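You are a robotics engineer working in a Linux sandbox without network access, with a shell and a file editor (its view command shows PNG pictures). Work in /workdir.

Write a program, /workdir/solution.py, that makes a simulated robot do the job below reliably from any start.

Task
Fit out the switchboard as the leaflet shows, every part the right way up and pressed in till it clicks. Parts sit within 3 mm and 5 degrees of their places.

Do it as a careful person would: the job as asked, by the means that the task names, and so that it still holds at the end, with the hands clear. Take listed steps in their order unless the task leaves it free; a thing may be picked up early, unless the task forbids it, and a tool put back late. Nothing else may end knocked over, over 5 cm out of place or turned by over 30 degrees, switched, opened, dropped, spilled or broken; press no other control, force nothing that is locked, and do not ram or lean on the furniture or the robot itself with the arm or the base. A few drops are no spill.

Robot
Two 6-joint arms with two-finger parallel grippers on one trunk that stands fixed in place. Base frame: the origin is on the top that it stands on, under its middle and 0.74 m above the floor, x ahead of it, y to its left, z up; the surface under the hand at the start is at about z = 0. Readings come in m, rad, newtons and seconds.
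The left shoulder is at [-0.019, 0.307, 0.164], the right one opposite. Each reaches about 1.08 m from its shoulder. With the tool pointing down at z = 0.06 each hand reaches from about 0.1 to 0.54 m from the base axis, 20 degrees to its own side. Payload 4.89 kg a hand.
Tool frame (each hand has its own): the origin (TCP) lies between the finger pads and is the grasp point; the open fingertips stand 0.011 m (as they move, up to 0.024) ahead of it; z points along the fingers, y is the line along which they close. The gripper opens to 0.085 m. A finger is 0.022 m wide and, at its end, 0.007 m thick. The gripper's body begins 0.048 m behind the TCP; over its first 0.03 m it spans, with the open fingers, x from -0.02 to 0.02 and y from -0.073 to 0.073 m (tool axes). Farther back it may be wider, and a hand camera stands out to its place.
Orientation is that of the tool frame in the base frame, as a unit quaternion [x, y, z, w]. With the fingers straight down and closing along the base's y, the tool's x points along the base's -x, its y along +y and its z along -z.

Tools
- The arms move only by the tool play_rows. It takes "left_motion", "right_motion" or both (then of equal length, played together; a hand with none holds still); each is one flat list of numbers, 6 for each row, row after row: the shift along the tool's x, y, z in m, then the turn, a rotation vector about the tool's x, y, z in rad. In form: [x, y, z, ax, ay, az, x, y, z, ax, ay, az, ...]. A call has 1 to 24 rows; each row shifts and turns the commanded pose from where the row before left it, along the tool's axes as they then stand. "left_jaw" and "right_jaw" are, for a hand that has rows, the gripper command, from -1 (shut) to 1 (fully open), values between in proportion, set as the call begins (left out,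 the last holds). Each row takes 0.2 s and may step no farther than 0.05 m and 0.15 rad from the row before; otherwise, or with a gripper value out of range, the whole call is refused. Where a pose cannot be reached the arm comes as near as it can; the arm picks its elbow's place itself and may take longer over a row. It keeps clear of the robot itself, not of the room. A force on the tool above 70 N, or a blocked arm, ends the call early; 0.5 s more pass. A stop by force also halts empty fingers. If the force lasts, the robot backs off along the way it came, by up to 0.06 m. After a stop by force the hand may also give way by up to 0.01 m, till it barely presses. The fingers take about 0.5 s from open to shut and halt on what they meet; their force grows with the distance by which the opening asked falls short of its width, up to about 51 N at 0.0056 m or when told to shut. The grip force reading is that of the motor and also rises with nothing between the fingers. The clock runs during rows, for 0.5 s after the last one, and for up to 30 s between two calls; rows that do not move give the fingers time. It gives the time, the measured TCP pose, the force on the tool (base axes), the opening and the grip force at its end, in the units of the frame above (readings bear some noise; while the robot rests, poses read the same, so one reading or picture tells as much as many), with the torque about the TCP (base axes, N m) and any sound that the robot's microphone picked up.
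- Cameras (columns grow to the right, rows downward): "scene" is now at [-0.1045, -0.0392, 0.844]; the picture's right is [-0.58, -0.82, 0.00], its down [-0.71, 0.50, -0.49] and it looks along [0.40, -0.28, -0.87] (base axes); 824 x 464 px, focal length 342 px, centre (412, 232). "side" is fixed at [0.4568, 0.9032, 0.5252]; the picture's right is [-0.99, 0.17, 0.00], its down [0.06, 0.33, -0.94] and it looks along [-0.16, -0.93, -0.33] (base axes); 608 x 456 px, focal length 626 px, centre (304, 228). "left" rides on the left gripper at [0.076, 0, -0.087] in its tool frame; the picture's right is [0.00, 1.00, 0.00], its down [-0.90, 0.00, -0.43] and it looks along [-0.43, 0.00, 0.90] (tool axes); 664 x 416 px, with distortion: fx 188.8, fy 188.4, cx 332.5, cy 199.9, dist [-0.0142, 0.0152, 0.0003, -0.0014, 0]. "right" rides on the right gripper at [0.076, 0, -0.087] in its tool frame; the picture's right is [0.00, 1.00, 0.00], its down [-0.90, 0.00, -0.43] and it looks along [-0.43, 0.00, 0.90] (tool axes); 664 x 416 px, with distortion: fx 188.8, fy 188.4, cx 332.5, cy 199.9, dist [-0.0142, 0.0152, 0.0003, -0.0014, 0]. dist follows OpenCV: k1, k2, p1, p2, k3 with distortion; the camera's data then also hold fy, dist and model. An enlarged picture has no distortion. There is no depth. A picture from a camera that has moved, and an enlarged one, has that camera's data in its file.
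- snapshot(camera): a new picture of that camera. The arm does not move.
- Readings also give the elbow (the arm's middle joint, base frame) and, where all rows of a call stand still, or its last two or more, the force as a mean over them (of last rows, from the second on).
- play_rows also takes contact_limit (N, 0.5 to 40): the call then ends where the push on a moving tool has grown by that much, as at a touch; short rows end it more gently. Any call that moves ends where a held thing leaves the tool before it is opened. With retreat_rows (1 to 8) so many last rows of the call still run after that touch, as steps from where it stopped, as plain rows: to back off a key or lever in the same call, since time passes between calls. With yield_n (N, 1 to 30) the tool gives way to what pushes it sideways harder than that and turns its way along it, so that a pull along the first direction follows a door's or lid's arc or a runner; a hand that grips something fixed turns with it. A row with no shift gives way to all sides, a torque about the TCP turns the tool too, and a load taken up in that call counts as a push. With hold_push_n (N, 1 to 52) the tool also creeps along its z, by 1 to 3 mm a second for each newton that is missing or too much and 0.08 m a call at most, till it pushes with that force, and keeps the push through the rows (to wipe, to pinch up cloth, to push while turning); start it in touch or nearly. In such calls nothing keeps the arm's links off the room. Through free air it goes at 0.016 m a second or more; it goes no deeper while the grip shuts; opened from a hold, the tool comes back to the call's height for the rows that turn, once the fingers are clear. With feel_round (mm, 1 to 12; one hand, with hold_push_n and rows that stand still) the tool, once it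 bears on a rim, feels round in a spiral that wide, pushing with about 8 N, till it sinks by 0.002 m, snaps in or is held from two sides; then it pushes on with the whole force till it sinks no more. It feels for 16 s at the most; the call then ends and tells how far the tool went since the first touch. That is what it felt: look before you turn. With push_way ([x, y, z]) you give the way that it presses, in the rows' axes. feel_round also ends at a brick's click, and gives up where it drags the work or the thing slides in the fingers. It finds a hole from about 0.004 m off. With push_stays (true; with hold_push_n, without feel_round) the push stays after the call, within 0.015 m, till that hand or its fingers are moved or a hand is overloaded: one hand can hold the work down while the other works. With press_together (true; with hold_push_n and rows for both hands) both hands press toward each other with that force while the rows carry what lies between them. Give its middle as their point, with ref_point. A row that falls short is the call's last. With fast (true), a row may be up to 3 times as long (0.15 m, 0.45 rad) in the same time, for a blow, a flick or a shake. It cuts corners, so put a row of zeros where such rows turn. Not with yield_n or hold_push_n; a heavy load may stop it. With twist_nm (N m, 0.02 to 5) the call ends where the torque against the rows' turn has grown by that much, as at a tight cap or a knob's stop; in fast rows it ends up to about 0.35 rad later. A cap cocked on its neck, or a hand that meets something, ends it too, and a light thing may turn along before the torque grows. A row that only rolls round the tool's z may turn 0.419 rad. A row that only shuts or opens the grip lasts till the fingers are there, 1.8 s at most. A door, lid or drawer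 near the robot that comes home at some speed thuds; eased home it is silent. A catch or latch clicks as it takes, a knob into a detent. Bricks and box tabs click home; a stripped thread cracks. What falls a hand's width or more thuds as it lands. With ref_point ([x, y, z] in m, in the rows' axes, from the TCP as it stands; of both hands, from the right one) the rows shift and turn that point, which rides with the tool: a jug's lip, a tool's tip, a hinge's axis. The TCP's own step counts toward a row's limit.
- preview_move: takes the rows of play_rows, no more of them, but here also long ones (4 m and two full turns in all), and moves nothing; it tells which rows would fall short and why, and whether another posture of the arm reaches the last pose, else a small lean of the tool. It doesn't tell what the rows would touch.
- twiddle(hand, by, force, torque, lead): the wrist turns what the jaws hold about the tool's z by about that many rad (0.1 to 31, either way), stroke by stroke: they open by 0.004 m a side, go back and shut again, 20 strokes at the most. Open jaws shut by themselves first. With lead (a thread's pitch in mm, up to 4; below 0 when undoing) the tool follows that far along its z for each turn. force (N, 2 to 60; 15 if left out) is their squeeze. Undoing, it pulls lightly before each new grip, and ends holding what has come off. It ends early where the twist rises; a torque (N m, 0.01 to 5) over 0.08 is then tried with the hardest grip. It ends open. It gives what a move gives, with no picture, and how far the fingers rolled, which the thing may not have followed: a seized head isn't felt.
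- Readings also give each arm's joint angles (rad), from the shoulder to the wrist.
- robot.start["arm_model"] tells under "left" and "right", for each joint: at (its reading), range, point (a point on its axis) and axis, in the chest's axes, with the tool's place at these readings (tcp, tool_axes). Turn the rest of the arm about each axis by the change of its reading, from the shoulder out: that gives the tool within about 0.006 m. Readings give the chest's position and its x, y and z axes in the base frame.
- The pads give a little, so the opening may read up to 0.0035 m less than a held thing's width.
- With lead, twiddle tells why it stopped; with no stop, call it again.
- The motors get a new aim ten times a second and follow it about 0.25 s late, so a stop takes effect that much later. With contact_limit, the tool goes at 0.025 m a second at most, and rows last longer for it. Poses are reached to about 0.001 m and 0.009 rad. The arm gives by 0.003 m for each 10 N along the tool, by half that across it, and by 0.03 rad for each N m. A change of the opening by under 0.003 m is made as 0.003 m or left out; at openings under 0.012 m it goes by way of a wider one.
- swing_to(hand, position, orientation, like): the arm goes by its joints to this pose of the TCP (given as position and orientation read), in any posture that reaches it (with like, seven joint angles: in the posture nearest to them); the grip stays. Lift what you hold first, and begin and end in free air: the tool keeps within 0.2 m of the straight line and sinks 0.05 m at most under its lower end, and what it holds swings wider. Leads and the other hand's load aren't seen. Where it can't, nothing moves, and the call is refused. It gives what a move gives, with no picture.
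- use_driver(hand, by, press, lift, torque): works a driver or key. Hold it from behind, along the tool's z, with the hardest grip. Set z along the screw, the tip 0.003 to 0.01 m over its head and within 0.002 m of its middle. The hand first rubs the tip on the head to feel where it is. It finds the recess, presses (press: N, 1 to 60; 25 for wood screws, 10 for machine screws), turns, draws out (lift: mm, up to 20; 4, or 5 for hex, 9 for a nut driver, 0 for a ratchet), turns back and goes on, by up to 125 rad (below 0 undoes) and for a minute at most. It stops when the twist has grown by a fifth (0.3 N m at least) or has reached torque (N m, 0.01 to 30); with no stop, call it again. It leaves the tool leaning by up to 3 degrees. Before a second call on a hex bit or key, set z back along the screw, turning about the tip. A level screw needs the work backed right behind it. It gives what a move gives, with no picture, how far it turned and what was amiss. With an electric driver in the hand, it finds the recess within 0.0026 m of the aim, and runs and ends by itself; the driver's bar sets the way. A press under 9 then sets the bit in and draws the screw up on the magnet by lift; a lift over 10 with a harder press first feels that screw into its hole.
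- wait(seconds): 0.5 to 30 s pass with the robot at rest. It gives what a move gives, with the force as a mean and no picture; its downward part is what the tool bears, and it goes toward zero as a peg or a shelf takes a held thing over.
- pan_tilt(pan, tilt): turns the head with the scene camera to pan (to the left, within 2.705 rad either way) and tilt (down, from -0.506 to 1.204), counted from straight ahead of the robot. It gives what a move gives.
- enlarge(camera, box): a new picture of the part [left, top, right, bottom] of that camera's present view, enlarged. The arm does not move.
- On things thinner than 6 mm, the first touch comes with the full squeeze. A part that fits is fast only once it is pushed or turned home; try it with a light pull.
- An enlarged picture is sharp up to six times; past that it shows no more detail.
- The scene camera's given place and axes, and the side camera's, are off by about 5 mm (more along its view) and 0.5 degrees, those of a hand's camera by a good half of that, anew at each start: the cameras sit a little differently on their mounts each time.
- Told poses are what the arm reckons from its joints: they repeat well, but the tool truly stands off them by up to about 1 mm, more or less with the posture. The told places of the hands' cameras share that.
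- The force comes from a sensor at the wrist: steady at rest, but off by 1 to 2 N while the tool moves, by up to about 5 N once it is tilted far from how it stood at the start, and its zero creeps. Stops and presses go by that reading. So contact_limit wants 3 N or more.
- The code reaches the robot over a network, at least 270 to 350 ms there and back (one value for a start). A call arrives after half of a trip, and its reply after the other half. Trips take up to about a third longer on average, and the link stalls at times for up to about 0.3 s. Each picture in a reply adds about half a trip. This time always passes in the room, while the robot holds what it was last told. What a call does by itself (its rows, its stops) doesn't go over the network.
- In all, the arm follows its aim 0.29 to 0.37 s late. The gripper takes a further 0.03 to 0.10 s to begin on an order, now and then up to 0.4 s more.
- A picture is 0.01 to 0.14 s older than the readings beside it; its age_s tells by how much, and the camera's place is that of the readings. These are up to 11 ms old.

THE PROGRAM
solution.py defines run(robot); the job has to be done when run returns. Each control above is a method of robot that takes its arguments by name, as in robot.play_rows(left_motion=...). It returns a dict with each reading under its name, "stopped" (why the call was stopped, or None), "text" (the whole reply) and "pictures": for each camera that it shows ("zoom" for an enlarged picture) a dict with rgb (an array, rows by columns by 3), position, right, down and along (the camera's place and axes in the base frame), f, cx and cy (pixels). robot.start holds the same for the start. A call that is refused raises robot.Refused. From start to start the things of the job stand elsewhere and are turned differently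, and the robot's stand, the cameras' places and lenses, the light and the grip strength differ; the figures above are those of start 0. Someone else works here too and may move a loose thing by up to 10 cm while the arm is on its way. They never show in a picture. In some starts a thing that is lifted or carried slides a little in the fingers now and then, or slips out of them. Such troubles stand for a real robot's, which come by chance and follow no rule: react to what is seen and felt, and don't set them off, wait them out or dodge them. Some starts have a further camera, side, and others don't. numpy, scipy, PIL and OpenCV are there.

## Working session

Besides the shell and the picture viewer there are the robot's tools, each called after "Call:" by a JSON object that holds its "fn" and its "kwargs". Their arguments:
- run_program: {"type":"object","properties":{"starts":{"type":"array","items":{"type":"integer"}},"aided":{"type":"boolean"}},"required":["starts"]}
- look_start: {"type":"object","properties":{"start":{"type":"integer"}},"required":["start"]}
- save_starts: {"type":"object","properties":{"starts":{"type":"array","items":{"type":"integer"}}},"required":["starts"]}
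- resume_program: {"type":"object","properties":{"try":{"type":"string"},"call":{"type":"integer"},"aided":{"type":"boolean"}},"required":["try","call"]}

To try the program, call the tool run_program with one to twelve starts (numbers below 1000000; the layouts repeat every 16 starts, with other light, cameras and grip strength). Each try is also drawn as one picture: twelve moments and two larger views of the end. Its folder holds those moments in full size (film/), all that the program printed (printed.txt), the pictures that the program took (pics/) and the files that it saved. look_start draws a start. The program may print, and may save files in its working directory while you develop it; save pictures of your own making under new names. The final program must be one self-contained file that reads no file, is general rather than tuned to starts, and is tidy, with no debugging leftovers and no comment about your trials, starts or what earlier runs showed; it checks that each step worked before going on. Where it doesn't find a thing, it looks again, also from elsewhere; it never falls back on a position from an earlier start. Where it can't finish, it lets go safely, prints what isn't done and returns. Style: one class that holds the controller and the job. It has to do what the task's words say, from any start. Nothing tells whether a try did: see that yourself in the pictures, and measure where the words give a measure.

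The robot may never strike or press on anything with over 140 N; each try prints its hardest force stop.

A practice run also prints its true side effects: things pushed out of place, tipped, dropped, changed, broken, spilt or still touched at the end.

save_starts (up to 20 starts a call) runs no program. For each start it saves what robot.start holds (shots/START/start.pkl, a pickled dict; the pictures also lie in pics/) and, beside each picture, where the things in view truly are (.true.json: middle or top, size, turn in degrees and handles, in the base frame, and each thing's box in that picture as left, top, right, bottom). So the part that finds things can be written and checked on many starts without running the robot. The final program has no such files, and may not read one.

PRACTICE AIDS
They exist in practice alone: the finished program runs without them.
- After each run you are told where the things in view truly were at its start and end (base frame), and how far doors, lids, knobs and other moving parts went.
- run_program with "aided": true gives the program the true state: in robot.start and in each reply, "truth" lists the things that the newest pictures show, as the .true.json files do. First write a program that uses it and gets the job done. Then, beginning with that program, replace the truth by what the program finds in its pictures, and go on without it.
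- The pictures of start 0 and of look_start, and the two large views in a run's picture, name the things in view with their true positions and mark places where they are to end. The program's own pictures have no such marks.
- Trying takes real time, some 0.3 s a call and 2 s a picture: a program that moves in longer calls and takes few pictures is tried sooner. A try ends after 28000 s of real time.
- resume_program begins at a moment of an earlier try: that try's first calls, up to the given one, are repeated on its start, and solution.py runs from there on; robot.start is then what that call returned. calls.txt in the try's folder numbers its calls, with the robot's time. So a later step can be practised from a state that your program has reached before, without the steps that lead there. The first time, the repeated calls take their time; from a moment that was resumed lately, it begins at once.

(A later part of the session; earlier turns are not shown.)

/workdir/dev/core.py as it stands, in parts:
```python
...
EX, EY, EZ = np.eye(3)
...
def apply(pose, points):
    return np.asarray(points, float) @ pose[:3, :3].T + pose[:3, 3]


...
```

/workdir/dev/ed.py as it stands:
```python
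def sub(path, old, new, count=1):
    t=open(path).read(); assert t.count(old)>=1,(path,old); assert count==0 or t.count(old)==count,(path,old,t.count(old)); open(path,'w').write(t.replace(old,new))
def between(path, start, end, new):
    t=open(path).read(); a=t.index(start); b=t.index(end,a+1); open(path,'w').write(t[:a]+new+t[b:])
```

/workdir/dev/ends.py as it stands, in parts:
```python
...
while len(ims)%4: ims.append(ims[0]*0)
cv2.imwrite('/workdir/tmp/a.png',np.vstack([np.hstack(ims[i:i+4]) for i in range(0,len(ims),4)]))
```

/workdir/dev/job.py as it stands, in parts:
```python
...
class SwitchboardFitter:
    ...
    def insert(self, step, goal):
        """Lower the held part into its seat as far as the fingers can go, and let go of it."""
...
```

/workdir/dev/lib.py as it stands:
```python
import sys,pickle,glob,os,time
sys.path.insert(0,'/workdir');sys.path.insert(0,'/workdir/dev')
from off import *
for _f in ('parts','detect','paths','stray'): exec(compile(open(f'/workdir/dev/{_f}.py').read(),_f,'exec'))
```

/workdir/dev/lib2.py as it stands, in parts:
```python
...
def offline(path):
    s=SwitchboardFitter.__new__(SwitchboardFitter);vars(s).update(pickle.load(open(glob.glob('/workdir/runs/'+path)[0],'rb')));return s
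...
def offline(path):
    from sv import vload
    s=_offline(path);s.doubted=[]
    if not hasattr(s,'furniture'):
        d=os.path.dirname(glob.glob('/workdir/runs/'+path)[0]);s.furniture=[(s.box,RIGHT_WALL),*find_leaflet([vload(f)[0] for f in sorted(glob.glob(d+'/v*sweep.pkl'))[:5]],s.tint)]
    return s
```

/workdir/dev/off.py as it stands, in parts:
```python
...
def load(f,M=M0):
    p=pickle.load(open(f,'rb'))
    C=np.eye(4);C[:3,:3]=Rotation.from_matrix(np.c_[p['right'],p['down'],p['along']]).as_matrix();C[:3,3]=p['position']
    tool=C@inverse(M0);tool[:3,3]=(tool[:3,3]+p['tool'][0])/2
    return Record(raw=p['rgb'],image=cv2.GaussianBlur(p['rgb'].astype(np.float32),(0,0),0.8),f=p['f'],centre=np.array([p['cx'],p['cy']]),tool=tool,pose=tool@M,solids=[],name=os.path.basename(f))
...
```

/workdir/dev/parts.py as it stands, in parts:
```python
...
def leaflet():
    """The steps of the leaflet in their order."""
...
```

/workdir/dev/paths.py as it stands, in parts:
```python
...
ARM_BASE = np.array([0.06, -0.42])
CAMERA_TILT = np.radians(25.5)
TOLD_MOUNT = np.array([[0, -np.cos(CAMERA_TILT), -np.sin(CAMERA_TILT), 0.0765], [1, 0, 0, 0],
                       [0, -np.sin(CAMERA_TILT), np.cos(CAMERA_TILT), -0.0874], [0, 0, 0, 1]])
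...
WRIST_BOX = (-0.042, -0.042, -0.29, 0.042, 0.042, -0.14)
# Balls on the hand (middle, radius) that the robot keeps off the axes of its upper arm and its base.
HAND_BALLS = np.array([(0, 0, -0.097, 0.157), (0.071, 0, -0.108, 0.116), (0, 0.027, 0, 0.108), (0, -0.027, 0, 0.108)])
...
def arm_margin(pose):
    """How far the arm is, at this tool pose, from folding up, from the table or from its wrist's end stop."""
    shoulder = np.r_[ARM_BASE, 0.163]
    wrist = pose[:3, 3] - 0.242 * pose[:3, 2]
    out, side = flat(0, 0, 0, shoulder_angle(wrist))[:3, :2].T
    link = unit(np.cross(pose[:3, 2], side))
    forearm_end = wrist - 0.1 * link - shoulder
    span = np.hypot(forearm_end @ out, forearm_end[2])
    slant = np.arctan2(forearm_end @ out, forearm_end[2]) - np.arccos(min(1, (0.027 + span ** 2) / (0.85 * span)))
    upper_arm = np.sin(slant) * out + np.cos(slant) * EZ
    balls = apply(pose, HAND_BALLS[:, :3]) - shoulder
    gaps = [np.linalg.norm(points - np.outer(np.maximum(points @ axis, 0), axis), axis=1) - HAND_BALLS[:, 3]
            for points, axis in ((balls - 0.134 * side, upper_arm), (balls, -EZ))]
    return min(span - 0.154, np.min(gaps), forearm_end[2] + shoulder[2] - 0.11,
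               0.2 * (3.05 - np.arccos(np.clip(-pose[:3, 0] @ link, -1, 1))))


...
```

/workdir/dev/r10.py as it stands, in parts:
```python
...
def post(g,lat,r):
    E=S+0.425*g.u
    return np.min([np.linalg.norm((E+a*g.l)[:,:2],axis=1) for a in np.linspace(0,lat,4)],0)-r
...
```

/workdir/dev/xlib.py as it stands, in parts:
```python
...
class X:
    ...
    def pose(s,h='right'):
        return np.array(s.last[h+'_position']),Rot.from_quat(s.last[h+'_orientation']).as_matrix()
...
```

```bash
cd /workdir/dev && cat p10.py ed.py lib2.py | head -120; python3 - <<'E'
import json,glob,numpy as np
for s in range(16):
    out=[]
    seen={}
    for f in glob.glob(f'/workdir/shots/{s}/pics/*.true.json'):
        d=json.load(open(f))
        things=d if isinstance(d,list) else d.get('things',d)
        for t in things:
            p=t.get('middle') or t.get('top')
            seen[tuple(np.round(p,3))]=t['name']
    r=sorted((round(float(np.hypot(p[0],p[1])),3),n,p) for p,n in seen.items())[:2]
    print(s,r)
E
```

```text
from lib2 import *
seen=set()
for f in sorted(glob.glob('/workdir/runs/0*/state_01.pkl'),reverse=True):
    lay=int(f.split('start')[1].split('/')[0])%16
    if lay in seen: continue
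    s=offline(f[14:]);s.steps=leaflet();s.setbacks=0;s.chance=np.random.default_rng(0)
    if len(s.things)<19: continue
    seen.add(lay);out=[];t=time.time()
    for i,st in enumerate(s.steps):
        if i==0: continue
        s.fitted=s.steps[:i];goal=s.box@rigid(st.shift);th=[x for x in s.things if x.name==st.name]
        o=s.grip_options(th,goal)
        if not o:
            p=next(s.staging_options(th),None)
            if p is None: out.append(f'{i}:{st.name} NONE');s.things.remove(th[0]);continue
            out.append(f'{i}:{st.name[:6]} stage{tuple(int(x) for x in p.grip.label)} m{column_margin(p.poses[0])*1e3:.0f}');p.thing.pose=p.spot;o=s.grip_options(th,goal)
        if len(o)<2: out.append(f'{i}:{st.name[:6]} n{len(o)}')
        s.things=[x for x in s.things if x is not o[0].thing]
    print(lay,'%.0fs'%(time.time()-t),'; '.join(out),flush=True)
def sub(path, old, new, count=1):
    t=open(path).read(); assert t.count(old)>=1,(path,old); assert count==0 or t.count(old)==count,(path,old,t.count(old)); open(path,'w').write(t.replace(old,new))
def between(path, start, end, new):
    t=open(path).read(); a=t.index(start); b=t.index(end,a+1); open(path,'w').write(t[:a]+new+t[b:])
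from lib import *
exec(compile(open('/workdir/dev/job.py').read(),'job','exec'))
def offline(path):
    s=SwitchboardFitter.__new__(SwitchboardFitter);vars(s).update(pickle.load(open(glob.glob('/workdir/runs/'+path)[0],'rb')));return s
_offline=offline
def offline(path):
    from sv import vload
    s=_offline(path);s.doubted=[]
    if not hasattr(s,'furniture'):
        d=os.path.dirname(glob.glob('/workdir/runs/'+path)[0]);s.furniture=[(s.box,RIGHT_WALL),*find_leaflet([vload(f)[0] for f in sorted(glob.glob(d+'/v*sweep.pkl'))[:5]],s.tint)]
    return sTraceback (most recent call last):
  File "<stdin>", line 10, in <module>
    return _wrapfunc(a, 'round', decimals=decimals, out=out)
    return _wrapit(obj, method, *args, **kwds)
    result = getattr(arr, method)(*args, **kwds)
TypeError: unsupported operand type(s) for *: 'NoneType' and 'float'
```

View /workdir/start0/pics/000_side.png

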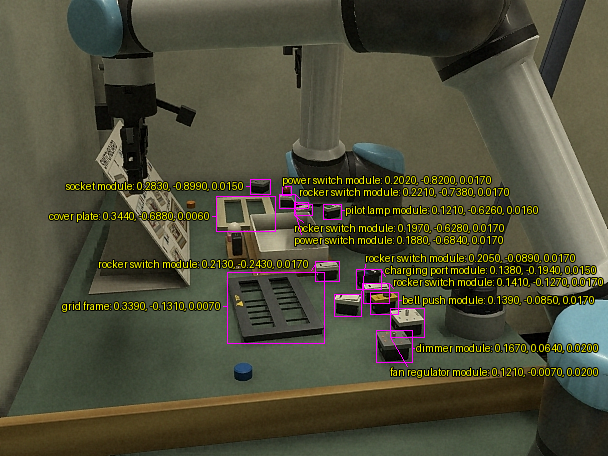

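```bash
cd /workdir/dev && cat > p13.py <<'E'
from lib2 import *
seen=set()
for f in sorted(glob.glob('/workdir/runs/0*/state_01.pkl'),reverse=True):
    lay=int(f.split('start')[1].split('/')[0])%16
    if lay in seen: continue
    s=offline(f[14:])
    if len(s.things)<19: continue
    seen.add(lay)
    r=sorted((round(float(np.hypot(*t.pose[:2,3])),3),t.name,np.round(t.pose[:2,3],3).tolist()) for t in s.things)[:2]
    print(lay,r)
E
python3 p13.py
```

```text
11 [(0.122, 'bell push', [0.108, -0.056]), (0.141, 'fan regulator', [0.139, 0.019])]
10 [(0.102, 'fan regulator', [0.099, -0.021]), (0.194, 'rocker switch', [0.147, -0.125])]
9 [(0.165, 'fan regulator', [0.162, -0.029]), (0.192, 'bell push', [0.148, -0.122])]
8 [(0.177, 'fan regulator', [0.074, -0.161]), (0.183, 'dimmer', [0.182, -0.009])]
7 [(0.105, 'fan regulator', [0.096, -0.042]), (0.198, 'dimmer', [0.198, -0.003])]
6 [(0.103, 'fan regulator', [0.091, 0.05]), (0.135, 'bell push', [0.135, -0.01])]
5 [(0.146, 'rocker switch', [0.082, -0.12]), (0.157, 'fan regulator', [0.142, 0.067])]
4 [(0.135, 'fan regulator', [0.133, -0.023]), (0.169, 'bell push', [0.114, -0.125])]
3 [(0.105, 'fan regulator', [0.091, 0.053]), (0.145, 'bell push', [0.144, -0.011])]
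2 [(0.167, 'bell push', [0.142, -0.089]), (0.179, 'fan regulator', [0.164, 0.071])]
1 [(0.096, 'fan regulator', [0.092, 0.028]), (0.144, 'bell push', [0.141, -0.03])]
0 [(0.122, 'fan regulator', [0.121, -0.008]), (0.163, 'bell push', [0.139, -0.086])]
13 [(0.101, 'bell push', [0.085, -0.055]), (0.124, 'fan regulator', [0.119, 0.032])]
14 [(0.137, 'fan regulator', [0.083, -0.11]), (0.176, 'bell push', [0.163, -0.065])]
15 [(0.148, 'rocker switch', [0.145, -0.027]), (0.153, 'bell push', [0.132, -0.078])]
12 [(0.146, 'fan regulator', [0.145, -0.012]), (0.185, 'rocker switch', [0.167, -0.081])]
```

```bash
cd /workdir && python3 - <<'E'
import sys; sys.path.insert(0,'dev')
from ed import *
between('dev/paths.py', "    balls = apply(pose, HAND_BALLS[:, :3]) - shoulder", "    return min(span - 0.154",
"""    balls, gaps = apply(pose, HAND_BALLS[:, :3]), []
    for root, way, slimmer in ((shoulder + 0.134 * side, upper_arm, 0), (shoulder, -EZ, 0), (POST_FOOT, -EZ, 0.035)):
        nearest = root + np.outer(np.maximum((balls - root) @ way, 0), way)
        gaps.append(np.linalg.norm(balls - nearest, axis=1) - HAND_BALLS[:, 3] + slimmer)
""")
sub('dev/paths.py', "CAMERA_TILT = np.radians(25.5)\n", "POST_FOOT = np.array([0, 0, 0.036])\nCAMERA_TILT = np.radians(25.5)\n")
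sub('dev/paths.py', "# Balls on the hand (middle, radius) that the robot keeps off the axes of its upper arm and its base.", "# Balls on the hand (middle, radius) that the robot keeps off its upper arm, its base and the foot of its head's post.")
E
ls runs | head -60 | tr '\n' ' '; ls runs/002* runs/003* | head -60; grep -l -i leaflet dev/e*.py dev/probe*.py 2>/dev/null; cat dev/probe1.py
```

```text
002_start2 003_start2 004_start2 005_start2 006_start0 006_start1 006_start3 006_start4 006_start5 006_start7 006_start8 006_start9 007_start2 008_start2 009_start2 010_start2 011_start2 012_start2 013_start2 014_start2 015_start2 016_start2 017_start2 018_start2 019_start2 020_start2 021_start2 022_start2 023_start0 023_start1 023_start2 023_start4 024_start0 024_start1 024_start2 024_start4 025_start0 026_start16 026_start17 026_start18 026_start20 026_start22 026_start23 026_start24 026_start25 027_start3 027_start5 028_start17 028_start23 028_start24 028_start25 028_start26 028_start27 028_start28 028_start29 028_start30 028_start31 028_start35 028_start37 029_start19 runs/002_start2:
calls.txt
film
film.png
pics
printed.txt
solution.py
z0.png
z1.png
z2.png
z3.png
z4.png

runs/003_start2:
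a0.pkl
a0.png
a1.pkl
a1.png
a2.pkl
a2.png
a3.pkl
a3.png
b0.pkl
b0.png
b1.pkl
b1.png
b2.pkl
b2.png
b3.pkl
b3.png
b4.pkl
b4.png
c0.pkl
c0.png
c1.pkl
c1.png
c2.pkl
c2.png
c3.pkl
c3.png
c4.pkl
c4.png
calls.txt
film
film.png
pics
printed.txt
s0.pkl
s0.png
solution.py
dev/e11.py
def rows_of(W):
    out=[]
    for (pa,Ra),(pb,Rb) in zip(W,W[1:]): out+=list(Ra.T@(pb-pa))+list(Rot.from_matrix(Ra.T@Rb).as_rotvec())
    return [float(v) for v in out]
def run(robot):
    x=X(robot);pl,Rl=x.pose('left');pr,Rr=x.pose()
    x.move([pl[0],pl[1],0.42],h='left');x.move([0.35,0.38,0.42],h='left')
    x.move([pr[0],pr[1],0.36])
    f=open('log.txt','w')
    def q(): print('q',x.last['right_joint angles'],joints_for(*x.pose(),False),joints_for(*x.pose(),True),file=f)
    for p0,p,lean in (([0.36,-0.42,0.30],[0.36,-0.42,0.25],-0.5),([0.34,-0.42,0.25],[0.34,-0.42,0.20],-0.3),([0.30,-0.42,0.25],[0.28,-0.42,0.14],0)):
        R=Rot.from_rotvec([0,lean,0]).as_matrix()@down(np.radians(180));p=np.array(p)
        travel(x,p0,down(np.radians(180)));q()
        try:
            r=robot.swing_to(hand='right',position=[float(v) for v in p],orientation=[float(v) for v in Rot.from_matrix(R).as_quat()],like=[float(v) for v in joints_for(p,R,True)])
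            x.last.update(r);print(r['stopped'],r['time'],r['text'][-100:],file=f);q()
            if r['right_joint angles'][5]<0:break
        except robot.Refused as e:
            print('refused',e,file=f)
    else: return
    x.move([0.30,-0.42,0.14],down(np.radians(180)));q()
    for psi in (90,180,270):
        R=down(np.radians(psi))
        for z in (0.04,0.075,0.12):
          for y in (-0.56,-0.5,-0.42,-0.34):
            W=[x.pose(),(np.array([0.30,y,z]),R)]+[(np.array([0.30-0.01*k,y,z]),R) for k in range(1,23)]
            t=robot.preview_move(right_motion=rows_of(W))['text']
            print(psi,z,y,t[t.find('('):][:60],file=f)
```

```bash
cd /workdir/dev && timeout 560 python3 p10.py
```

```text
11 10s 1:pilot  n1; 11:rocker stage(180, 16, 3, 0, 0, 0) m20
10 10s 19:night  n1
9 11s 12:chargi stage(0, 24, 3, 0, 0, 0) m25; 19:night  n1
8 13s 11:rocker stage(0, 40, 3, 0, 0, 0) m17; 12:chargi stage(0, 16, 3, 0, 0, 0) m27; 19:night  n1
7 13s 11:rocker stage(180, 48, 3, 0, 0, 0) m17; 12:chargi stage(0, 16, 3, 0, 0, 0) m37
6 9s 11:rocker n1; 19:night  n1
5 13s 10:rocker stage(180, 32, 3, 0, 0, 0) m31; 11:rocker stage(90, -24, 0, 0, 0, -20) m22
4 13s 12:chargi stage(0, 32, 3, 0, 0, 0) m25; 19:night  n1
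3 11s 11:rocker stage(90, -24, 0, 0, 12, -20) m15
2 12s 1:pilot  stage(180, 48, 3, 0, 0, 0) m18
1 11s 19:night  n1
0 10s 
13 10s 1:pilot  stage(180, 40, 3, 0, 0, 10) m17; 19:night  n1
14 11s 19:night  n1
15 10s 
12 10s 
```

```bash
cd /workdir && cat runs/006_start0/solution.py | tail -30; ls runs/006_start0
```

```text
import pickle
BASE = np.array([0.06, -0.42])
TILT = np.radians(25.5)
NOMINAL_MOUNT = np.array([[0, -np.cos(TILT), -np.sin(TILT), 0.0767], [1, 0, 0, 0],
                          [0, -np.sin(TILT), np.cos(TILT), -0.087], [0, 0, 0, 1]])
def pointing_down(x, y, z, heading, lean=(0, 0)):
    return rigid((x, y, z), (*lean, 0)) @ flat(0, 0, 0, heading) @ rigid(turn=(np.pi, 0, 0))
class J:
    def __init__(s,robot):
        s.robot=robot;s.state=robot.start;s.aim=s.told();s.lens=robot.start['pictures']['right']
    def told(s,h='right'):
        T=np.eye(4);T[:3,:3]=Rotation.from_quat(s.state[h+'_orientation']).as_matrix();T[:3,3]=s.state[h+'_position'];return T
    def go(s,T):
        x=X(s.robot);x.pose=lambda h='right':(s.aim[:3,3].copy(),s.aim[:3,:3].copy()) if not hasattr(x,'reply') else (np.array(x.last['right_position']),None)
        travel(x,T[:3,3],T[:3,:3]);s.state=x.reply;s.aim=T
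    def shot(s,name,box):
        p=dict(s.robot.enlarge(camera='right',box=box)['pictures']['zoom']);p['tool']=(np.array(s.state['right_position']),s.aim)
        pickle.dump(p,open(name+'.pkl','wb'))
def run(robot):
    x=X(robot);pl,Rl=x.pose('left');pr,Rr=x.pose()
    x.move([pl[0],pl[1],0.42],h='left');x.move([0.35,0.38,0.42],h='left')
    j=J(robot)
    j.go(rigid((0,0,0.38-pr[2]))@j.aim)
    j.go(pointing_down(0.30,-0.44,0.38,np.pi))
    j.go(pointing_down(0.36,-0.44,0.27,np.pi,(0,-0.55)))
    j.shot('leaflet',[130,0,534,250])
    for i,y in enumerate((-0.46,-0.68,-0.88,-0.28,-0.1,0.06)):
        j.go(pointing_down(0.29,y,0.26,np.pi/2))
        j.shot(f'survey{i}',[166,15,498,223])
    pickle.dump(robot.start['truth'],open('truth.pkl','wb'))
calls.txt
film
film.png
leaflet.pkl
pics
printed.txt
solution.py
survey0.pkl
survey1.pkl
survey2.pkl
survey3.pkl
survey4.pkl
survey5.pkl
truth.pkl
```

```bash
cd /workdir && python3 - <<'E'
t=open('runs/006_start0/solution.py').read()
a=t.index("    for i,y in enumerate((-0.46")
open('solution.py','w').write(t[:a])
E
tail -5 solution.py
```

```text
    j=J(robot)
    j.go(rigid((0,0,0.38-pr[2]))@j.aim)
    j.go(pointing_down(0.30,-0.44,0.38,np.pi))
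    j.go(pointing_down(0.36,-0.44,0.27,np.pi,(0,-0.55)))
    j.shot('leaflet',[130,0,534,250])
```

Call:
{"fn": "run_program", "kwargs": {"starts": [6,10,11,12,13,14,15], "aided": true}}

```text
start 6: the program ran to its end; ended at 12 s after 6 calls; force stops 0; side effects: none; picture: runs/037_start6/film.png
truly, at the start (base frame, m): grid frame middle [0.329, -0.138, 0.007], turned -88.0 degrees; pilot lamp module middle [0.14, -0.611, 0.016], turned -114.0 degrees; rocker switch module middle [0.105, -0.271, 0.017], turned -123.0 degrees; rocker switch module middle [0.221, -0.743, 0.017], turned -77.0 degrees; rocker switch module middle [0.212, -0.194, 0.017], turned -90.0 degrees; bell push module middle [0.134, -0.01, 0.017], turned -98.0 degrees; fan regulator module middle [0.09, 0.05, 0.02], turned -96.0 degrees; dimmer module middle [0.203, 0.058, 0.02], turned -102.0 degrees; power switch module middle [0.147, -0.699, 0.017], turned -102.0 degrees; socket module middle [0.14, -0.784, 0.015], turned -108.0 degrees; rocker switch module middle [0.163, -0.526, 0.017], turned -89.0 degrees; rocker switch module middle [0.121, -0.07, 0.017], turned -94.0 degrees; charging port module middle [0.151, -0.142, 0.015], turned -101.0 degrees; power switch module middle [0.225, -0.7, 0.017], turned -94.0 degrees; socket module middle [0.254, -0.862, 0.015], turned -120.0 degrees; cover plate middle [0.343, -0.685, 0.006], turned -90.0 degrees
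truly, at the end (base frame, m): grid frame middle [0.329, -0.138, 0.007], turned -88.0 degrees; pilot lamp module middle [0.14, -0.611, 0.016], turned -114.0 degrees; rocker switch module middle [0.105, -0.271, 0.017], turned -123.0 degrees; rocker switch module middle [0.221, -0.743, 0.017], turned -77.0 degrees; rocker switch module middle [0.212, -0.194, 0.017], turned -90.0 degrees; bell push module middle [0.134, -0.01, 0.017], turned -98.0 degrees; fan regulator module middle [0.09, 0.05, 0.02], turned -96.0 degrees; dimmer module middle [0.203, 0.058, 0.02], turned -102.0 degrees; power switch module middle [0.147, -0.699, 0.017], turned -102.0 degrees; rocker switch module middle [0.163, -0.526, 0.017], turned -89.0 degrees; rocker switch module middle [0.121, -0.07, 0.017], turned -94.0 degrees; charging port module middle [0.151, -0.142, 0.015], turned -101.0 degrees; power switch module middle [0.225, -0.7, 0.017], turned -94.0 degrees; socket module middle [0.254, -0.862, 0.015], turned -120.0 degrees; cover plate middle [0.343, -0.685, 0.006], turned -90.0 degrees; fan knob middle [0.325, 0.087, 0.008], turned -85.0 degrees
move [ 0.5608 -0.0092  0.42  ] err mm [ 0.4 -0.1  0.1] deg [0. 0. 0.] q [0.504, 0.408, 0.0, 0.885, 1.295, 1.571, 0.503] F [0.6, 0.1, -0.1] t 1.5
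move [0.35 0.38 0.42] err mm [-0.8 -0.3  0.2] deg [0. 0. 0.] q [-0.339, -0.52, 0.0, 1.754, 1.236, 1.569, -0.34] F [0.6, 0.0, -0.3] t 4.6
short [ 0.36 -0.44  0.27] [ 0.3404 -0.4403  0.3072] time: 11.0
left_position: [0.3495, 0.3799, 0.4205]
left_orientation: [0.001, 1.0, 0.0, 0.001]
left_ft_force: [0.7, -0.2, -0.5]
left_torque: [0.04, 0.08, 0.01]
left_opening: 0.0853
left_grasp_force: 0.

start 10: the program ran to its end; ended at 12 s after 6 calls; force stops 0; side effects: none; picture: runs/037_start10/film.png
truly, at the start (base frame, m): grid frame middle [0.344, -0.114, 0.007], turned -90.0 degrees; pilot lamp module middle [0.13, -0.59, 0.016], turned -92.0 degrees; rocker switch module middle [0.21, -0.186, 0.017], turned -71.0 degrees; rocker switch module middle [0.106, -0.669, 0.017], turned -93.0 degrees; rocker switch module middle [0.147, -0.126, 0.017], turned -76.0 degrees; bell push module middle [0.202, 0.003, 0.017], turned -111.0 degrees; fan regulator module middle [0.099, -0.021, 0.02], turned -69.0 degrees; dimmer module middle [0.19, 0.092, 0.02], turned -102.0 degrees; power switch module middle [0.108, -0.795, 0.017], turned -114.0 degrees; socket module middle [0.195, -0.853, 0.015], turned -113.0 degrees; rocker switch module middle [0.226, -0.596, 0.017], turned -119.0 degrees; rocker switch module middle [0.218, -0.1, 0.017], turned -78.0 degrees; charging port module middle [0.145, -0.258, 0.015], turned -112.0 degrees; power switch module middle [0.18, -0.675, 0.017], turned -125.0 degrees; socket module middle [0.296, -0.855, 0.015], turned -89.0 degrees; cover plate middle [0.343, -0.685, 0.006], turned -90.0 degrees
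truly, at the end (base frame, m): grid frame middle [0.344, -0.114, 0.007], turned -90.0 degrees; pilot lamp module middle [0.13, -0.59, 0.016], turned -92.0 degrees; rocker switch module middle [0.21, -0.186, 0.017], turned -71.0 degrees; rocker switch module middle [0.147, -0.126, 0.017], turned -76.0 degrees; bell push module middle [0.202, 0.003, 0.017], turned -111.0 degrees; fan regulator module middle [0.099, -0.021, 0.02], turned -69.0 degrees; dimmer module middle [0.19, 0.092, 0.02], turned -102.0 degrees; socket module middle [0.195, -0.853, 0.015], turned -113.0 degrees; rocker switch module middle [0.226, -0.596, 0.017], turned -119.0 degrees; rocker switch module middle [0.218, -0.1, 0.017], turned -78.0 degrees; charging port module middle [0.145, -0.258, 0.015], turned -112.0 degrees; socket module middle [0.296, -0.855, 0.015], turned -89.0 degrees; cover plate middle [0.343, -0.685, 0.006], turned -90.0 degrees; fan knob middle [0.425, 0.08, 0.008], turned -90.0 degrees; dimmer knob middle [0.478, -0.75, 0.008], turned -99.0 degrees; night light middle [0.387, -0.442, 0.034], turned -90.0 degrees
move [ 0.3837 -0.0616  0.42  ] err mm [-0.1 -0.1 -0.2] deg [0. 0. 0.] q [0.745, 0.192, 0.0, 1.173, 1.365, 1.571, 0.747] F [-0.2, 0.2, -0.3] t 1.5
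move [0.35 0.38 0.42] err mm [-0.1  0.4  0. ] deg [-0.2292 -0.0002 -0.    ] q [-0.342, -0.517, 0.0, 1.754, 1.234, 1.569, -0.342] F [-0.1, -0.4, 0.2] t 4.7
short [ 0.36 -0.44  0.27] [ 0.3389 -0.4408  0.3094] time: 10.8
left_position: [0.35, 0.3801, 0.4199]
left_orientation: [-0.001, 1.0, 0.0, 0.0]
left_ft_force: [0.0, 0.0, 0.1]
left_torque: [0.0, 0.01, -0.01]
left_opening: 0.0852
left_grasp_force: 0.0
lef

start 11: the program ran to its end; ended at 11 s after 6 calls; force stops 0; side effects: none; picture: runs/037_start11/film.png
truly, at the start (base frame, m): grid frame middle [0.333, -0.112, 0.007], turned -88.0 degrees; pilot lamp module middle [0.094, -0.538, 0.016], turned -64.0 degrees; rocker switch module middle [0.199, -0.237, 0.017], turned -85.0 degrees; rocker switch module middle [0.221, -0.643, 0.017], turned -105.0 degrees; rocker switch module middle [0.14, -0.137, 0.017], turned -75.0 degrees; bell push module middle [0.107, -0.056, 0.017], turned -84.0 degrees; fan regulator module middle [0.139, 0.018, 0.02], turned -81.0 degrees; dimmer module middle [0.222, 0.083, 0.02], turned -70.0 degrees; power switch module middle [0.113, -0.716, 0.017], turned -76.0 degrees; socket module middle [0.14, -0.777, 0.015], turned -71.0 degrees; rocker switch module middle [0.172, -0.572, 0.017], turned -63.0 degrees; rocker switch module middle [0.18, -0.074, 0.017], turned -99.0 degrees; charging port module middle [0.102, -0.2, 0.015], turned -107.0 degrees; power switch module middle [0.11, -0.63, 0.017], turned -82.0 degrees; socket module middle [0.234, -0.849, 0.015], turned -115.0 degrees; cover plate middle [0.343, -0.673, 0.006], turned -90.0 degrees
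truly, at the end (base frame, m): grid frame middle [0.333, -0.112, 0.007], turned -88.0 degrees; pilot lamp module middle [0.094, -0.538, 0.016], turned -64.0 degrees; rocker switch module middle [0.199, -0.237, 0.017], turned -85.0 degrees; rocker switch module middle [0.221, -0.643, 0.017], turned -105.0 degrees; rocker switch module middle [0.14, -0.137, 0.017], turned -75.0 degrees; bell push module middle [0.107, -0.056, 0.017], turned -84.0 degrees; fan regulator module middle [0.139, 0.018, 0.02], turned -81.0 degrees; dimmer module middle [0.222, 0.083, 0.02], turned -70.0 degrees; power switch module middle [0.113, -0.716, 0.017], turned -76.0 degrees; socket module middle [0.14, -0.777, 0.015], turned -71.0 degrees; rocker switch module middle [0.172, -0.572, 0.017], turned -63.0 degrees; rocker switch module middle [0.18, -0.074, 0.017], turned -99.0 degrees; charging port module middle [0.102, -0.2, 0.015], turned -107.0 degrees; power switch module middle [0.11, -0.63, 0.017], turned -82.0 degrees; socket module middle [0.234, -0.849, 0.015], turned -115.0 degrees; cover plate middle [0.343, -0.673, 0.006], turned -90.0 degrees
move [ 0.5608 -0.0142  0.42  ] err mm [-0.5 -0.1 -0.1] deg [0. 0. 0.] q [0.511, 0.417, 0.0, 0.869, 1.288, 1.571, 0.511] F [0.2, 0.2, -0.3] t 1.2
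move [0.35 0.38 0.42] err mm [ 0.1 -1.  -0.6] deg [-0.1146 -0.1146  0.    ] q [-0.337, -0.518, 0.0, 1.756, 1.237, 1.569, -0.337] F [0.4, 0.0, -0.6] t 4.3
short [ 0.36 -0.44  0.27] [ 0.3394 -0.4402  0.3083] time: 10.8
left_position: [0.3504, 0.3792, 0.4197]
left_orientation: [0.0, 1.0, 0.0, 0.0]
left_ft_force: [0.3, -0.6, -0.4]
left_torque: [0.08, 0.04, 0.02]
left_opening: 0.0851
left_grasp_force: 0.1
le

start 12: the program ran to its end; ended at 11 s after 6 calls; force stops 0; side effects: none; picture: runs/037_start12/film.png
truly, at the start (base frame, m): grid frame middle [0.363, -0.11, 0.007], turned -89.0 degrees; pilot lamp module middle [0.151, -0.552, 0.016], turned -93.0 degrees; rocker switch module middle [0.144, -0.266, 0.017], turned -70.0 degrees; rocker switch module middle [0.1, -0.746, 0.017], turned -87.0 degrees; rocker switch module middle [0.187, -0.218, 0.017], turned -85.0 degrees; bell push module middle [0.225, 0.008, 0.017], turned -92.0 degrees; fan regulator module middle [0.145, -0.013, 0.02], turned -81.0 degrees; dimmer module middle [0.257, 0.065, 0.02], turned -115.0 degrees; power switch module middle [0.181, -0.824, 0.017], turned -78.0 degrees; socket module middle [0.185, -0.894, 0.015], turned -115.0 degrees; rocker switch module middle [0.209, -0.618, 0.017], turned -116.0 degrees; rocker switch module middle [0.167, -0.082, 0.017], turned -94.0 degrees; charging port module middle [0.108, -0.175, 0.015], turned -115.0 degrees; power switch module middle [0.1, -0.683, 0.017], turned -117.0 degrees; socket module middle [0.285, -0.892, 0.015], turned -115.0 degrees; cover plate middle [0.367, -0.673, 0.006], turned -91.0 degrees
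truly, at the end (base frame, m): grid frame middle [0.363, -0.11, 0.007], turned -89.0 degrees; pilot lamp module middle [0.151, -0.552, 0.016], turned -93.0 degrees; rocker switch module middle [0.144, -0.266, 0.017], turned -70.0 degrees; rocker switch module middle [0.1, -0.746, 0.017], turned -87.0 degrees; rocker switch module middle [0.187, -0.218, 0.017], turned -85.0 degrees; bell push module middle [0.225, 0.008, 0.017], turned -92.0 degrees; fan regulator module middle [0.145, -0.013, 0.02], turned -81.0 degrees; dimmer module middle [0.257, 0.065, 0.02], turned -115.0 degrees; power switch module middle [0.181, -0.824, 0.017], turned -78.0 degrees; socket module middle [0.185, -0.894, 0.015], turned -115.0 degrees; rocker switch module middle [0.209, -0.618, 0.017], turned -116.0 degrees; rocker switch module middle [0.167, -0.082, 0.017], turned -94.0 degrees; charging port module middle [0.108, -0.175, 0.015], turned -115.0 degrees; power switch module middle [0.1, -0.683, 0.017], turned -117.0 degrees; socket module middle [0.285, -0.892, 0.015], turned -115.0 degrees; cover plate middle [0.367, -0.673, 0.006], turned -91.0 degrees
move [ 0.5585 -0.0547  0.42  ] err mm [-0.4  0.1  0.1] deg [ 0.     -0.1146  0.    ] q [0.565, 0.497, 0.0, 0.75, 1.25, 1.571, 0.564] F [-0.7, 0.3, -0.9] t 1.4
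move [0.35 0.38 0.42] err mm [ 0.3 -0.2  0. ] deg [-0.1146 -0.     -0.0001] q [-0.339, -0.517, 0.0, 1.754, 1.237, 1.569, -0.34] F [0.0, 0.4, -1.2] t 4.7
short [ 0.36 -0.44  0.27] [ 0.3394 -0.4405  0.3074] time: 10.8
left_position: [0.3504, 0.3796, 0.42]
left_orientation: [0.0, 1.0, 0.0, 0.0]
left_ft_force: [0.0, 0.4, -0.9]
left_torque: [-0.05, -0.01, 0.0]
left_opening: 0.0852
left_grasp_force: 0.1
left

start 13: the program ran to its end; ended at 11 s after 6 calls; force stops 0; side effects: none; picture: runs/037_start13/film.png
truly, at the start (base frame, m): grid frame middle [0.336, -0.108, 0.007], turned -93.0 degrees; pilot lamp module middle [0.118, -0.525, 0.016], turned -74.0 degrees; rocker switch module middle [0.114, -0.277, 0.017], turned -92.0 degrees; rocker switch module middle [0.145, -0.642, 0.017], turned -106.0 degrees; rocker switch module middle [0.147, -0.112, 0.017], turned -108.0 degrees; bell push module middle [0.084, -0.055, 0.017], turned -66.0 degrees; fan regulator module middle [0.119, 0.032, 0.02], turned -81.0 degrees; dimmer module middle [0.239, 0.09, 0.02], turned -91.0 degrees; power switch module middle [0.157, -0.741, 0.017], turned -68.0 degrees; socket module middle [0.105, -0.882, 0.015], turned -68.0 degrees; rocker switch module middle [0.187, -0.577, 0.017], turned -81.0 degrees; rocker switch module middle [0.215, -0.093, 0.017], turned -102.0 degrees; charging port module middle [0.147, -0.196, 0.015], turned -75.0 degrees; power switch module middle [0.169, -0.695, 0.017], turned -91.0 degrees; socket module middle [0.202, -0.867, 0.015], turned -94.0 degrees; cover plate middle [0.339, -0.692, 0.006], turned -90.0 degrees
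truly, at the end (base frame, m): grid frame middle [0.336, -0.108, 0.007], turned -93.0 degrees; pilot lamp module middle [0.118, -0.525, 0.016], turned -74.0 degrees; rocker switch module middle [0.114, -0.277, 0.017], turned -92.0 degrees; rocker switch module middle [0.145, -0.642, 0.017], turned -106.0 degrees; rocker switch module middle [0.147, -0.112, 0.017], turned -108.0 degrees; bell push module middle [0.084, -0.055, 0.017], turned -66.0 degrees; fan regulator module middle [0.119, 0.032, 0.02], turned -81.0 degrees; dimmer module middle [0.239, 0.09, 0.02], turned -91.0 degrees; power switch module middle [0.157, -0.741, 0.017], turned -68.0 degrees; socket module middle [0.105, -0.882, 0.015], turned -68.0 degrees; rocker switch module middle [0.187, -0.577, 0.017], turned -81.0 degrees; rocker switch module middle [0.215, -0.093, 0.017], turned -102.0 degrees; charging port module middle [0.147, -0.196, 0.015], turned -75.0 degrees; power switch module middle [0.169, -0.695, 0.017], turned -91.0 degrees; socket module middle [0.202, -0.867, 0.015], turned -94.0 degrees; cover plate middle [0.339, -0.692, 0.006], turned -90.0 degrees
move [ 0.4677 -0.0815  0.42  ] err mm [0.  0.1 0.2] deg [0. 0. 0.] q [0.679, 0.368, 0.0, 0.941, 1.311, 1.571, 0.679] F [-0.4, 0.2, -0.4] t 1.5
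move [0.35 0.38 0.42] err mm [-0.1 -1.  -0.6] deg [-0.2292  0.     -0.0002] q [-0.339, -0.518, 0.0, 1.756, 1.237, 1.567, -0.339] F [0.3, 0.9, -0.2] t 4.7
short [ 0.36 -0.44  0.27] [ 0.3391 -0.4402  0.308 ] time: 10.8
left_position: [0.3497, 0.3792, 0.4199]
left_orientation: [0.0, 1.0, 0.0, 0.001]
left_ft_force: [0.1, 0.4, -0.3]
left_torque: [-0.07, 0.0, 0.0]
left_opening: 0.0852
left_grasp_force: 0.0
le

start 14: the program ran to its end; ended at 11 s after 6 calls; force stops 0; side effects: none; picture: runs/037_start14/film.png
truly, at the start (base frame, m): grid frame middle [0.339, -0.159, 0.007], turned -88.0 degrees; pilot lamp module middle [0.108, -0.559, 0.016], turned -106.0 degrees; rocker switch module middle [0.206, -0.285, 0.017], turned -65.0 degrees; rocker switch module middle [0.108, -0.718, 0.017], turned -91.0 degrees; rocker switch module middle [0.211, -0.155, 0.017], turned -103.0 degrees; bell push module middle [0.164, -0.065, 0.017], turned -77.0 degrees; fan regulator module middle [0.083, -0.11, 0.02], turned -89.0 degrees; dimmer module middle [0.281, 0.038, 0.02], turned -110.0 degrees; power switch module middle [0.205, -0.807, 0.017], turned -75.0 degrees; socket module middle [0.1, -0.78, 0.015], turned -116.0 degrees; rocker switch module middle [0.136, -0.619, 0.017], turned -106.0 degrees; rocker switch module middle [0.158, -0.108, 0.017], turned -92.0 degrees; charging port module middle [0.219, -0.206, 0.015], turned -107.0 degrees; power switch module middle [0.205, -0.708, 0.017], turned -66.0 degrees; socket module middle [0.197, -0.901, 0.015], turned -123.0 degrees; cover plate middle [0.343, -0.735, 0.006], turned -90.0 degrees
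truly, at the end (base frame, m): grid frame middle [0.339, -0.159, 0.007], turned -88.0 degrees; pilot lamp module middle [0.108, -0.559, 0.016], turned -106.0 degrees; rocker switch module middle [0.206, -0.285, 0.017], turned -65.0 degrees; rocker switch module middle [0.211, -0.155, 0.017], turned -103.0 degrees; bell push module middle [0.164, -0.065, 0.017], turned -77.0 degrees; fan regulator module middle [0.083, -0.11, 0.02], turned -89.0 degrees; dimmer module middle [0.281, 0.038, 0.02], turned -110.0 degrees; power switch module middle [0.205, -0.807, 0.017], turned -75.0 degrees; socket module middle [0.1, -0.78, 0.015], turned -116.0 degrees; rocker switch module middle [0.136, -0.619, 0.017], turned -106.0 degrees; rocker switch module middle [0.158, -0.108, 0.017], turned -92.0 degrees; charging port module middle [0.219, -0.206, 0.015], turned -107.0 degrees; power switch module middle [0.205, -0.708, 0.017], turned -66.0 degrees; socket module middle [0.197, -0.901, 0.015], turned -123.0 degrees; cover plate middle [0.343, -0.735, 0.006], turned -90.0 degrees; fan knob middle [0.365, 0.041, 0.008], turned -99.0 degrees
move [ 0.3883 -0.0053  0.42  ] err mm [-0.3  0.2 -0.1] deg [-0.1146 -0.1146  0.    ] q [0.661, 0.082, 0.0, 1.299, 1.381, 1.571, 0.661] F [0.1, -0.2, -0.3] t 1.2
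move [0.35 0.38 0.42] err mm [ 0.2 -0.4  0.7] deg [-0.2292  0.     -0.0002] q [-0.342, -0.517, 0.0, 1.751, 1.234, 1.566, -0.342] F [-0.7, -0.2, -0.1] t 3.8
short [ 0.36 -0.44  0.27] [ 0.3384 -0.4409  0.3089] time: 10.1
left_position: [0.3505, 0.3798, 0.421]
left_orientation: [0.0, 1.0, 0.0, 0.0]
left_ft_force: [-0.5, -0.8, 0.2]
left_torque: [0.1, -0.07, -0.01]
left_opening: 0.0852
left_grasp_force: 0.1
le

start 15: the program ran to its end; ended at 11 s after 6 calls; force stops 0; side effects: none; picture: runs/037_start15/film.png
truly, at the start (base frame, m): grid frame middle [0.322, -0.124, 0.007], turned -91.0 degrees; pilot lamp module middle [0.133, -0.563, 0.016], turned -107.0 degrees; rocker switch module middle [0.097, -0.265, 0.017], turned -67.0 degrees; rocker switch module middle [0.122, -0.687, 0.017], turned -79.0 degrees; rocker switch module middle [0.211, -0.142, 0.017], turned -100.0 degrees; bell push module middle [0.131, -0.078, 0.017], turned -106.0 degrees; fan regulator module middle [0.168, 0.05, 0.02], turned -86.0 degrees; dimmer module middle [0.242, 0.054, 0.02], turned -122.0 degrees; power switch module middle [0.128, -0.806, 0.017], turned -76.0 degrees; socket module middle [0.197, -0.871, 0.015], turned -79.0 degrees; rocker switch module middle [0.213, -0.627, 0.017], turned -117.0 degrees; rocker switch module middle [0.144, -0.027, 0.017], turned -87.0 degrees; charging port module middle [0.142, -0.144, 0.015], turned -64.0 degrees; power switch module middle [0.187, -0.682, 0.017], turned -113.0 degrees; socket module middle [0.287, -0.888, 0.015], turned -94.0 degrees; cover plate middle [0.339, -0.674, 0.006], turned -90.0 degrees
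truly, at the end (base frame, m): grid frame middle [0.322, -0.124, 0.007], turned -91.0 degrees; pilot lamp module middle [0.133, -0.563, 0.016], turned -107.0 degrees; rocker switch module middle [0.097, -0.265, 0.017], turned -67.0 degrees; rocker switch module middle [0.122, -0.687, 0.017], turned -79.0 degrees; rocker switch module middle [0.211, -0.142, 0.017], turned -100.0 degrees; bell push module middle [0.131, -0.078, 0.017], turned -106.0 degrees; fan regulator module middle [0.168, 0.05, 0.02], turned -86.0 degrees; dimmer module middle [0.242, 0.054, 0.02], turned -122.0 degrees; power switch module middle [0.128, -0.806, 0.017], turned -76.0 degrees; socket module middle [0.197, -0.871, 0.015], turned -79.0 degrees; rocker switch module middle [0.213, -0.627, 0.017], turned -117.0 degrees; rocker switch module middle [0.144, -0.027, 0.017], turned -87.0 degrees; charging port module middle [0.142, -0.144, 0.015], turned -64.0 degrees; power switch module middle [0.187, -0.682, 0.017], turned -113.0 degrees; socket module middle [0.287, -0.888, 0.015], turned -94.0 degrees; cover plate middle [0.339, -0.674, 0.006], turned -90.0 degrees
move [ 0.3859 -0.0391  0.42  ] err mm [-0.4  0.3  0. ] deg [-0.1147 -0.1145  0.0001] q [0.712, 0.147, 0.0, 1.225, 1.372, 1.571, 0.71] F [-0.3, -0.2, 0.1] t 1.2
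move [0.35 0.38 0.42] err mm [ 0.3 -0.2  0.9] deg [-0.3438  0.0003  0.    ] q [-0.342, -0.515, 0.0, 1.751, 1.232, 1.564, -0.346] F [0.0, -0.5, -0.2] t 4.2
short [ 0.36 -0.44  0.27] [ 0.3398 -0.4397  0.3077] time: 10.6
left_position: [0.3502, 0.3798, 0.4209]
left_orientation: [0.001, 1.0, -0.001, 0.0]
left_ft_force: [0.0, -0.7, 0.2]
left_torque: [0.1, -0.03, 0.0]
left_opening: 0.0851
left_grasp_force: 0.0
```

```bash
cd /workdir && python3 - <<'E'
import pickle,cv2,numpy as np
ims=[]
for r in ['006_start0']+[f'037_start{s}' for s in (6,10,11,12,13,14,15)]:
    p=pickle.load(open(f'runs/{r}/leaflet.pkl','rb'))['rgb']
    im=cv2.cvtColor(p,cv2.COLOR_RGB2BGR)
    cv2.putText(im,r,(5,20),0,0.6,(0,255,255),2)
    ims.append(im)
print(ims[0].shape)
cv2.imwrite('tmp/a.png',np.vstack([np.hstack(ims[i:i+2]) for i in range(0,8,2)]))
E
```

```text
(415, 664, 3)
```

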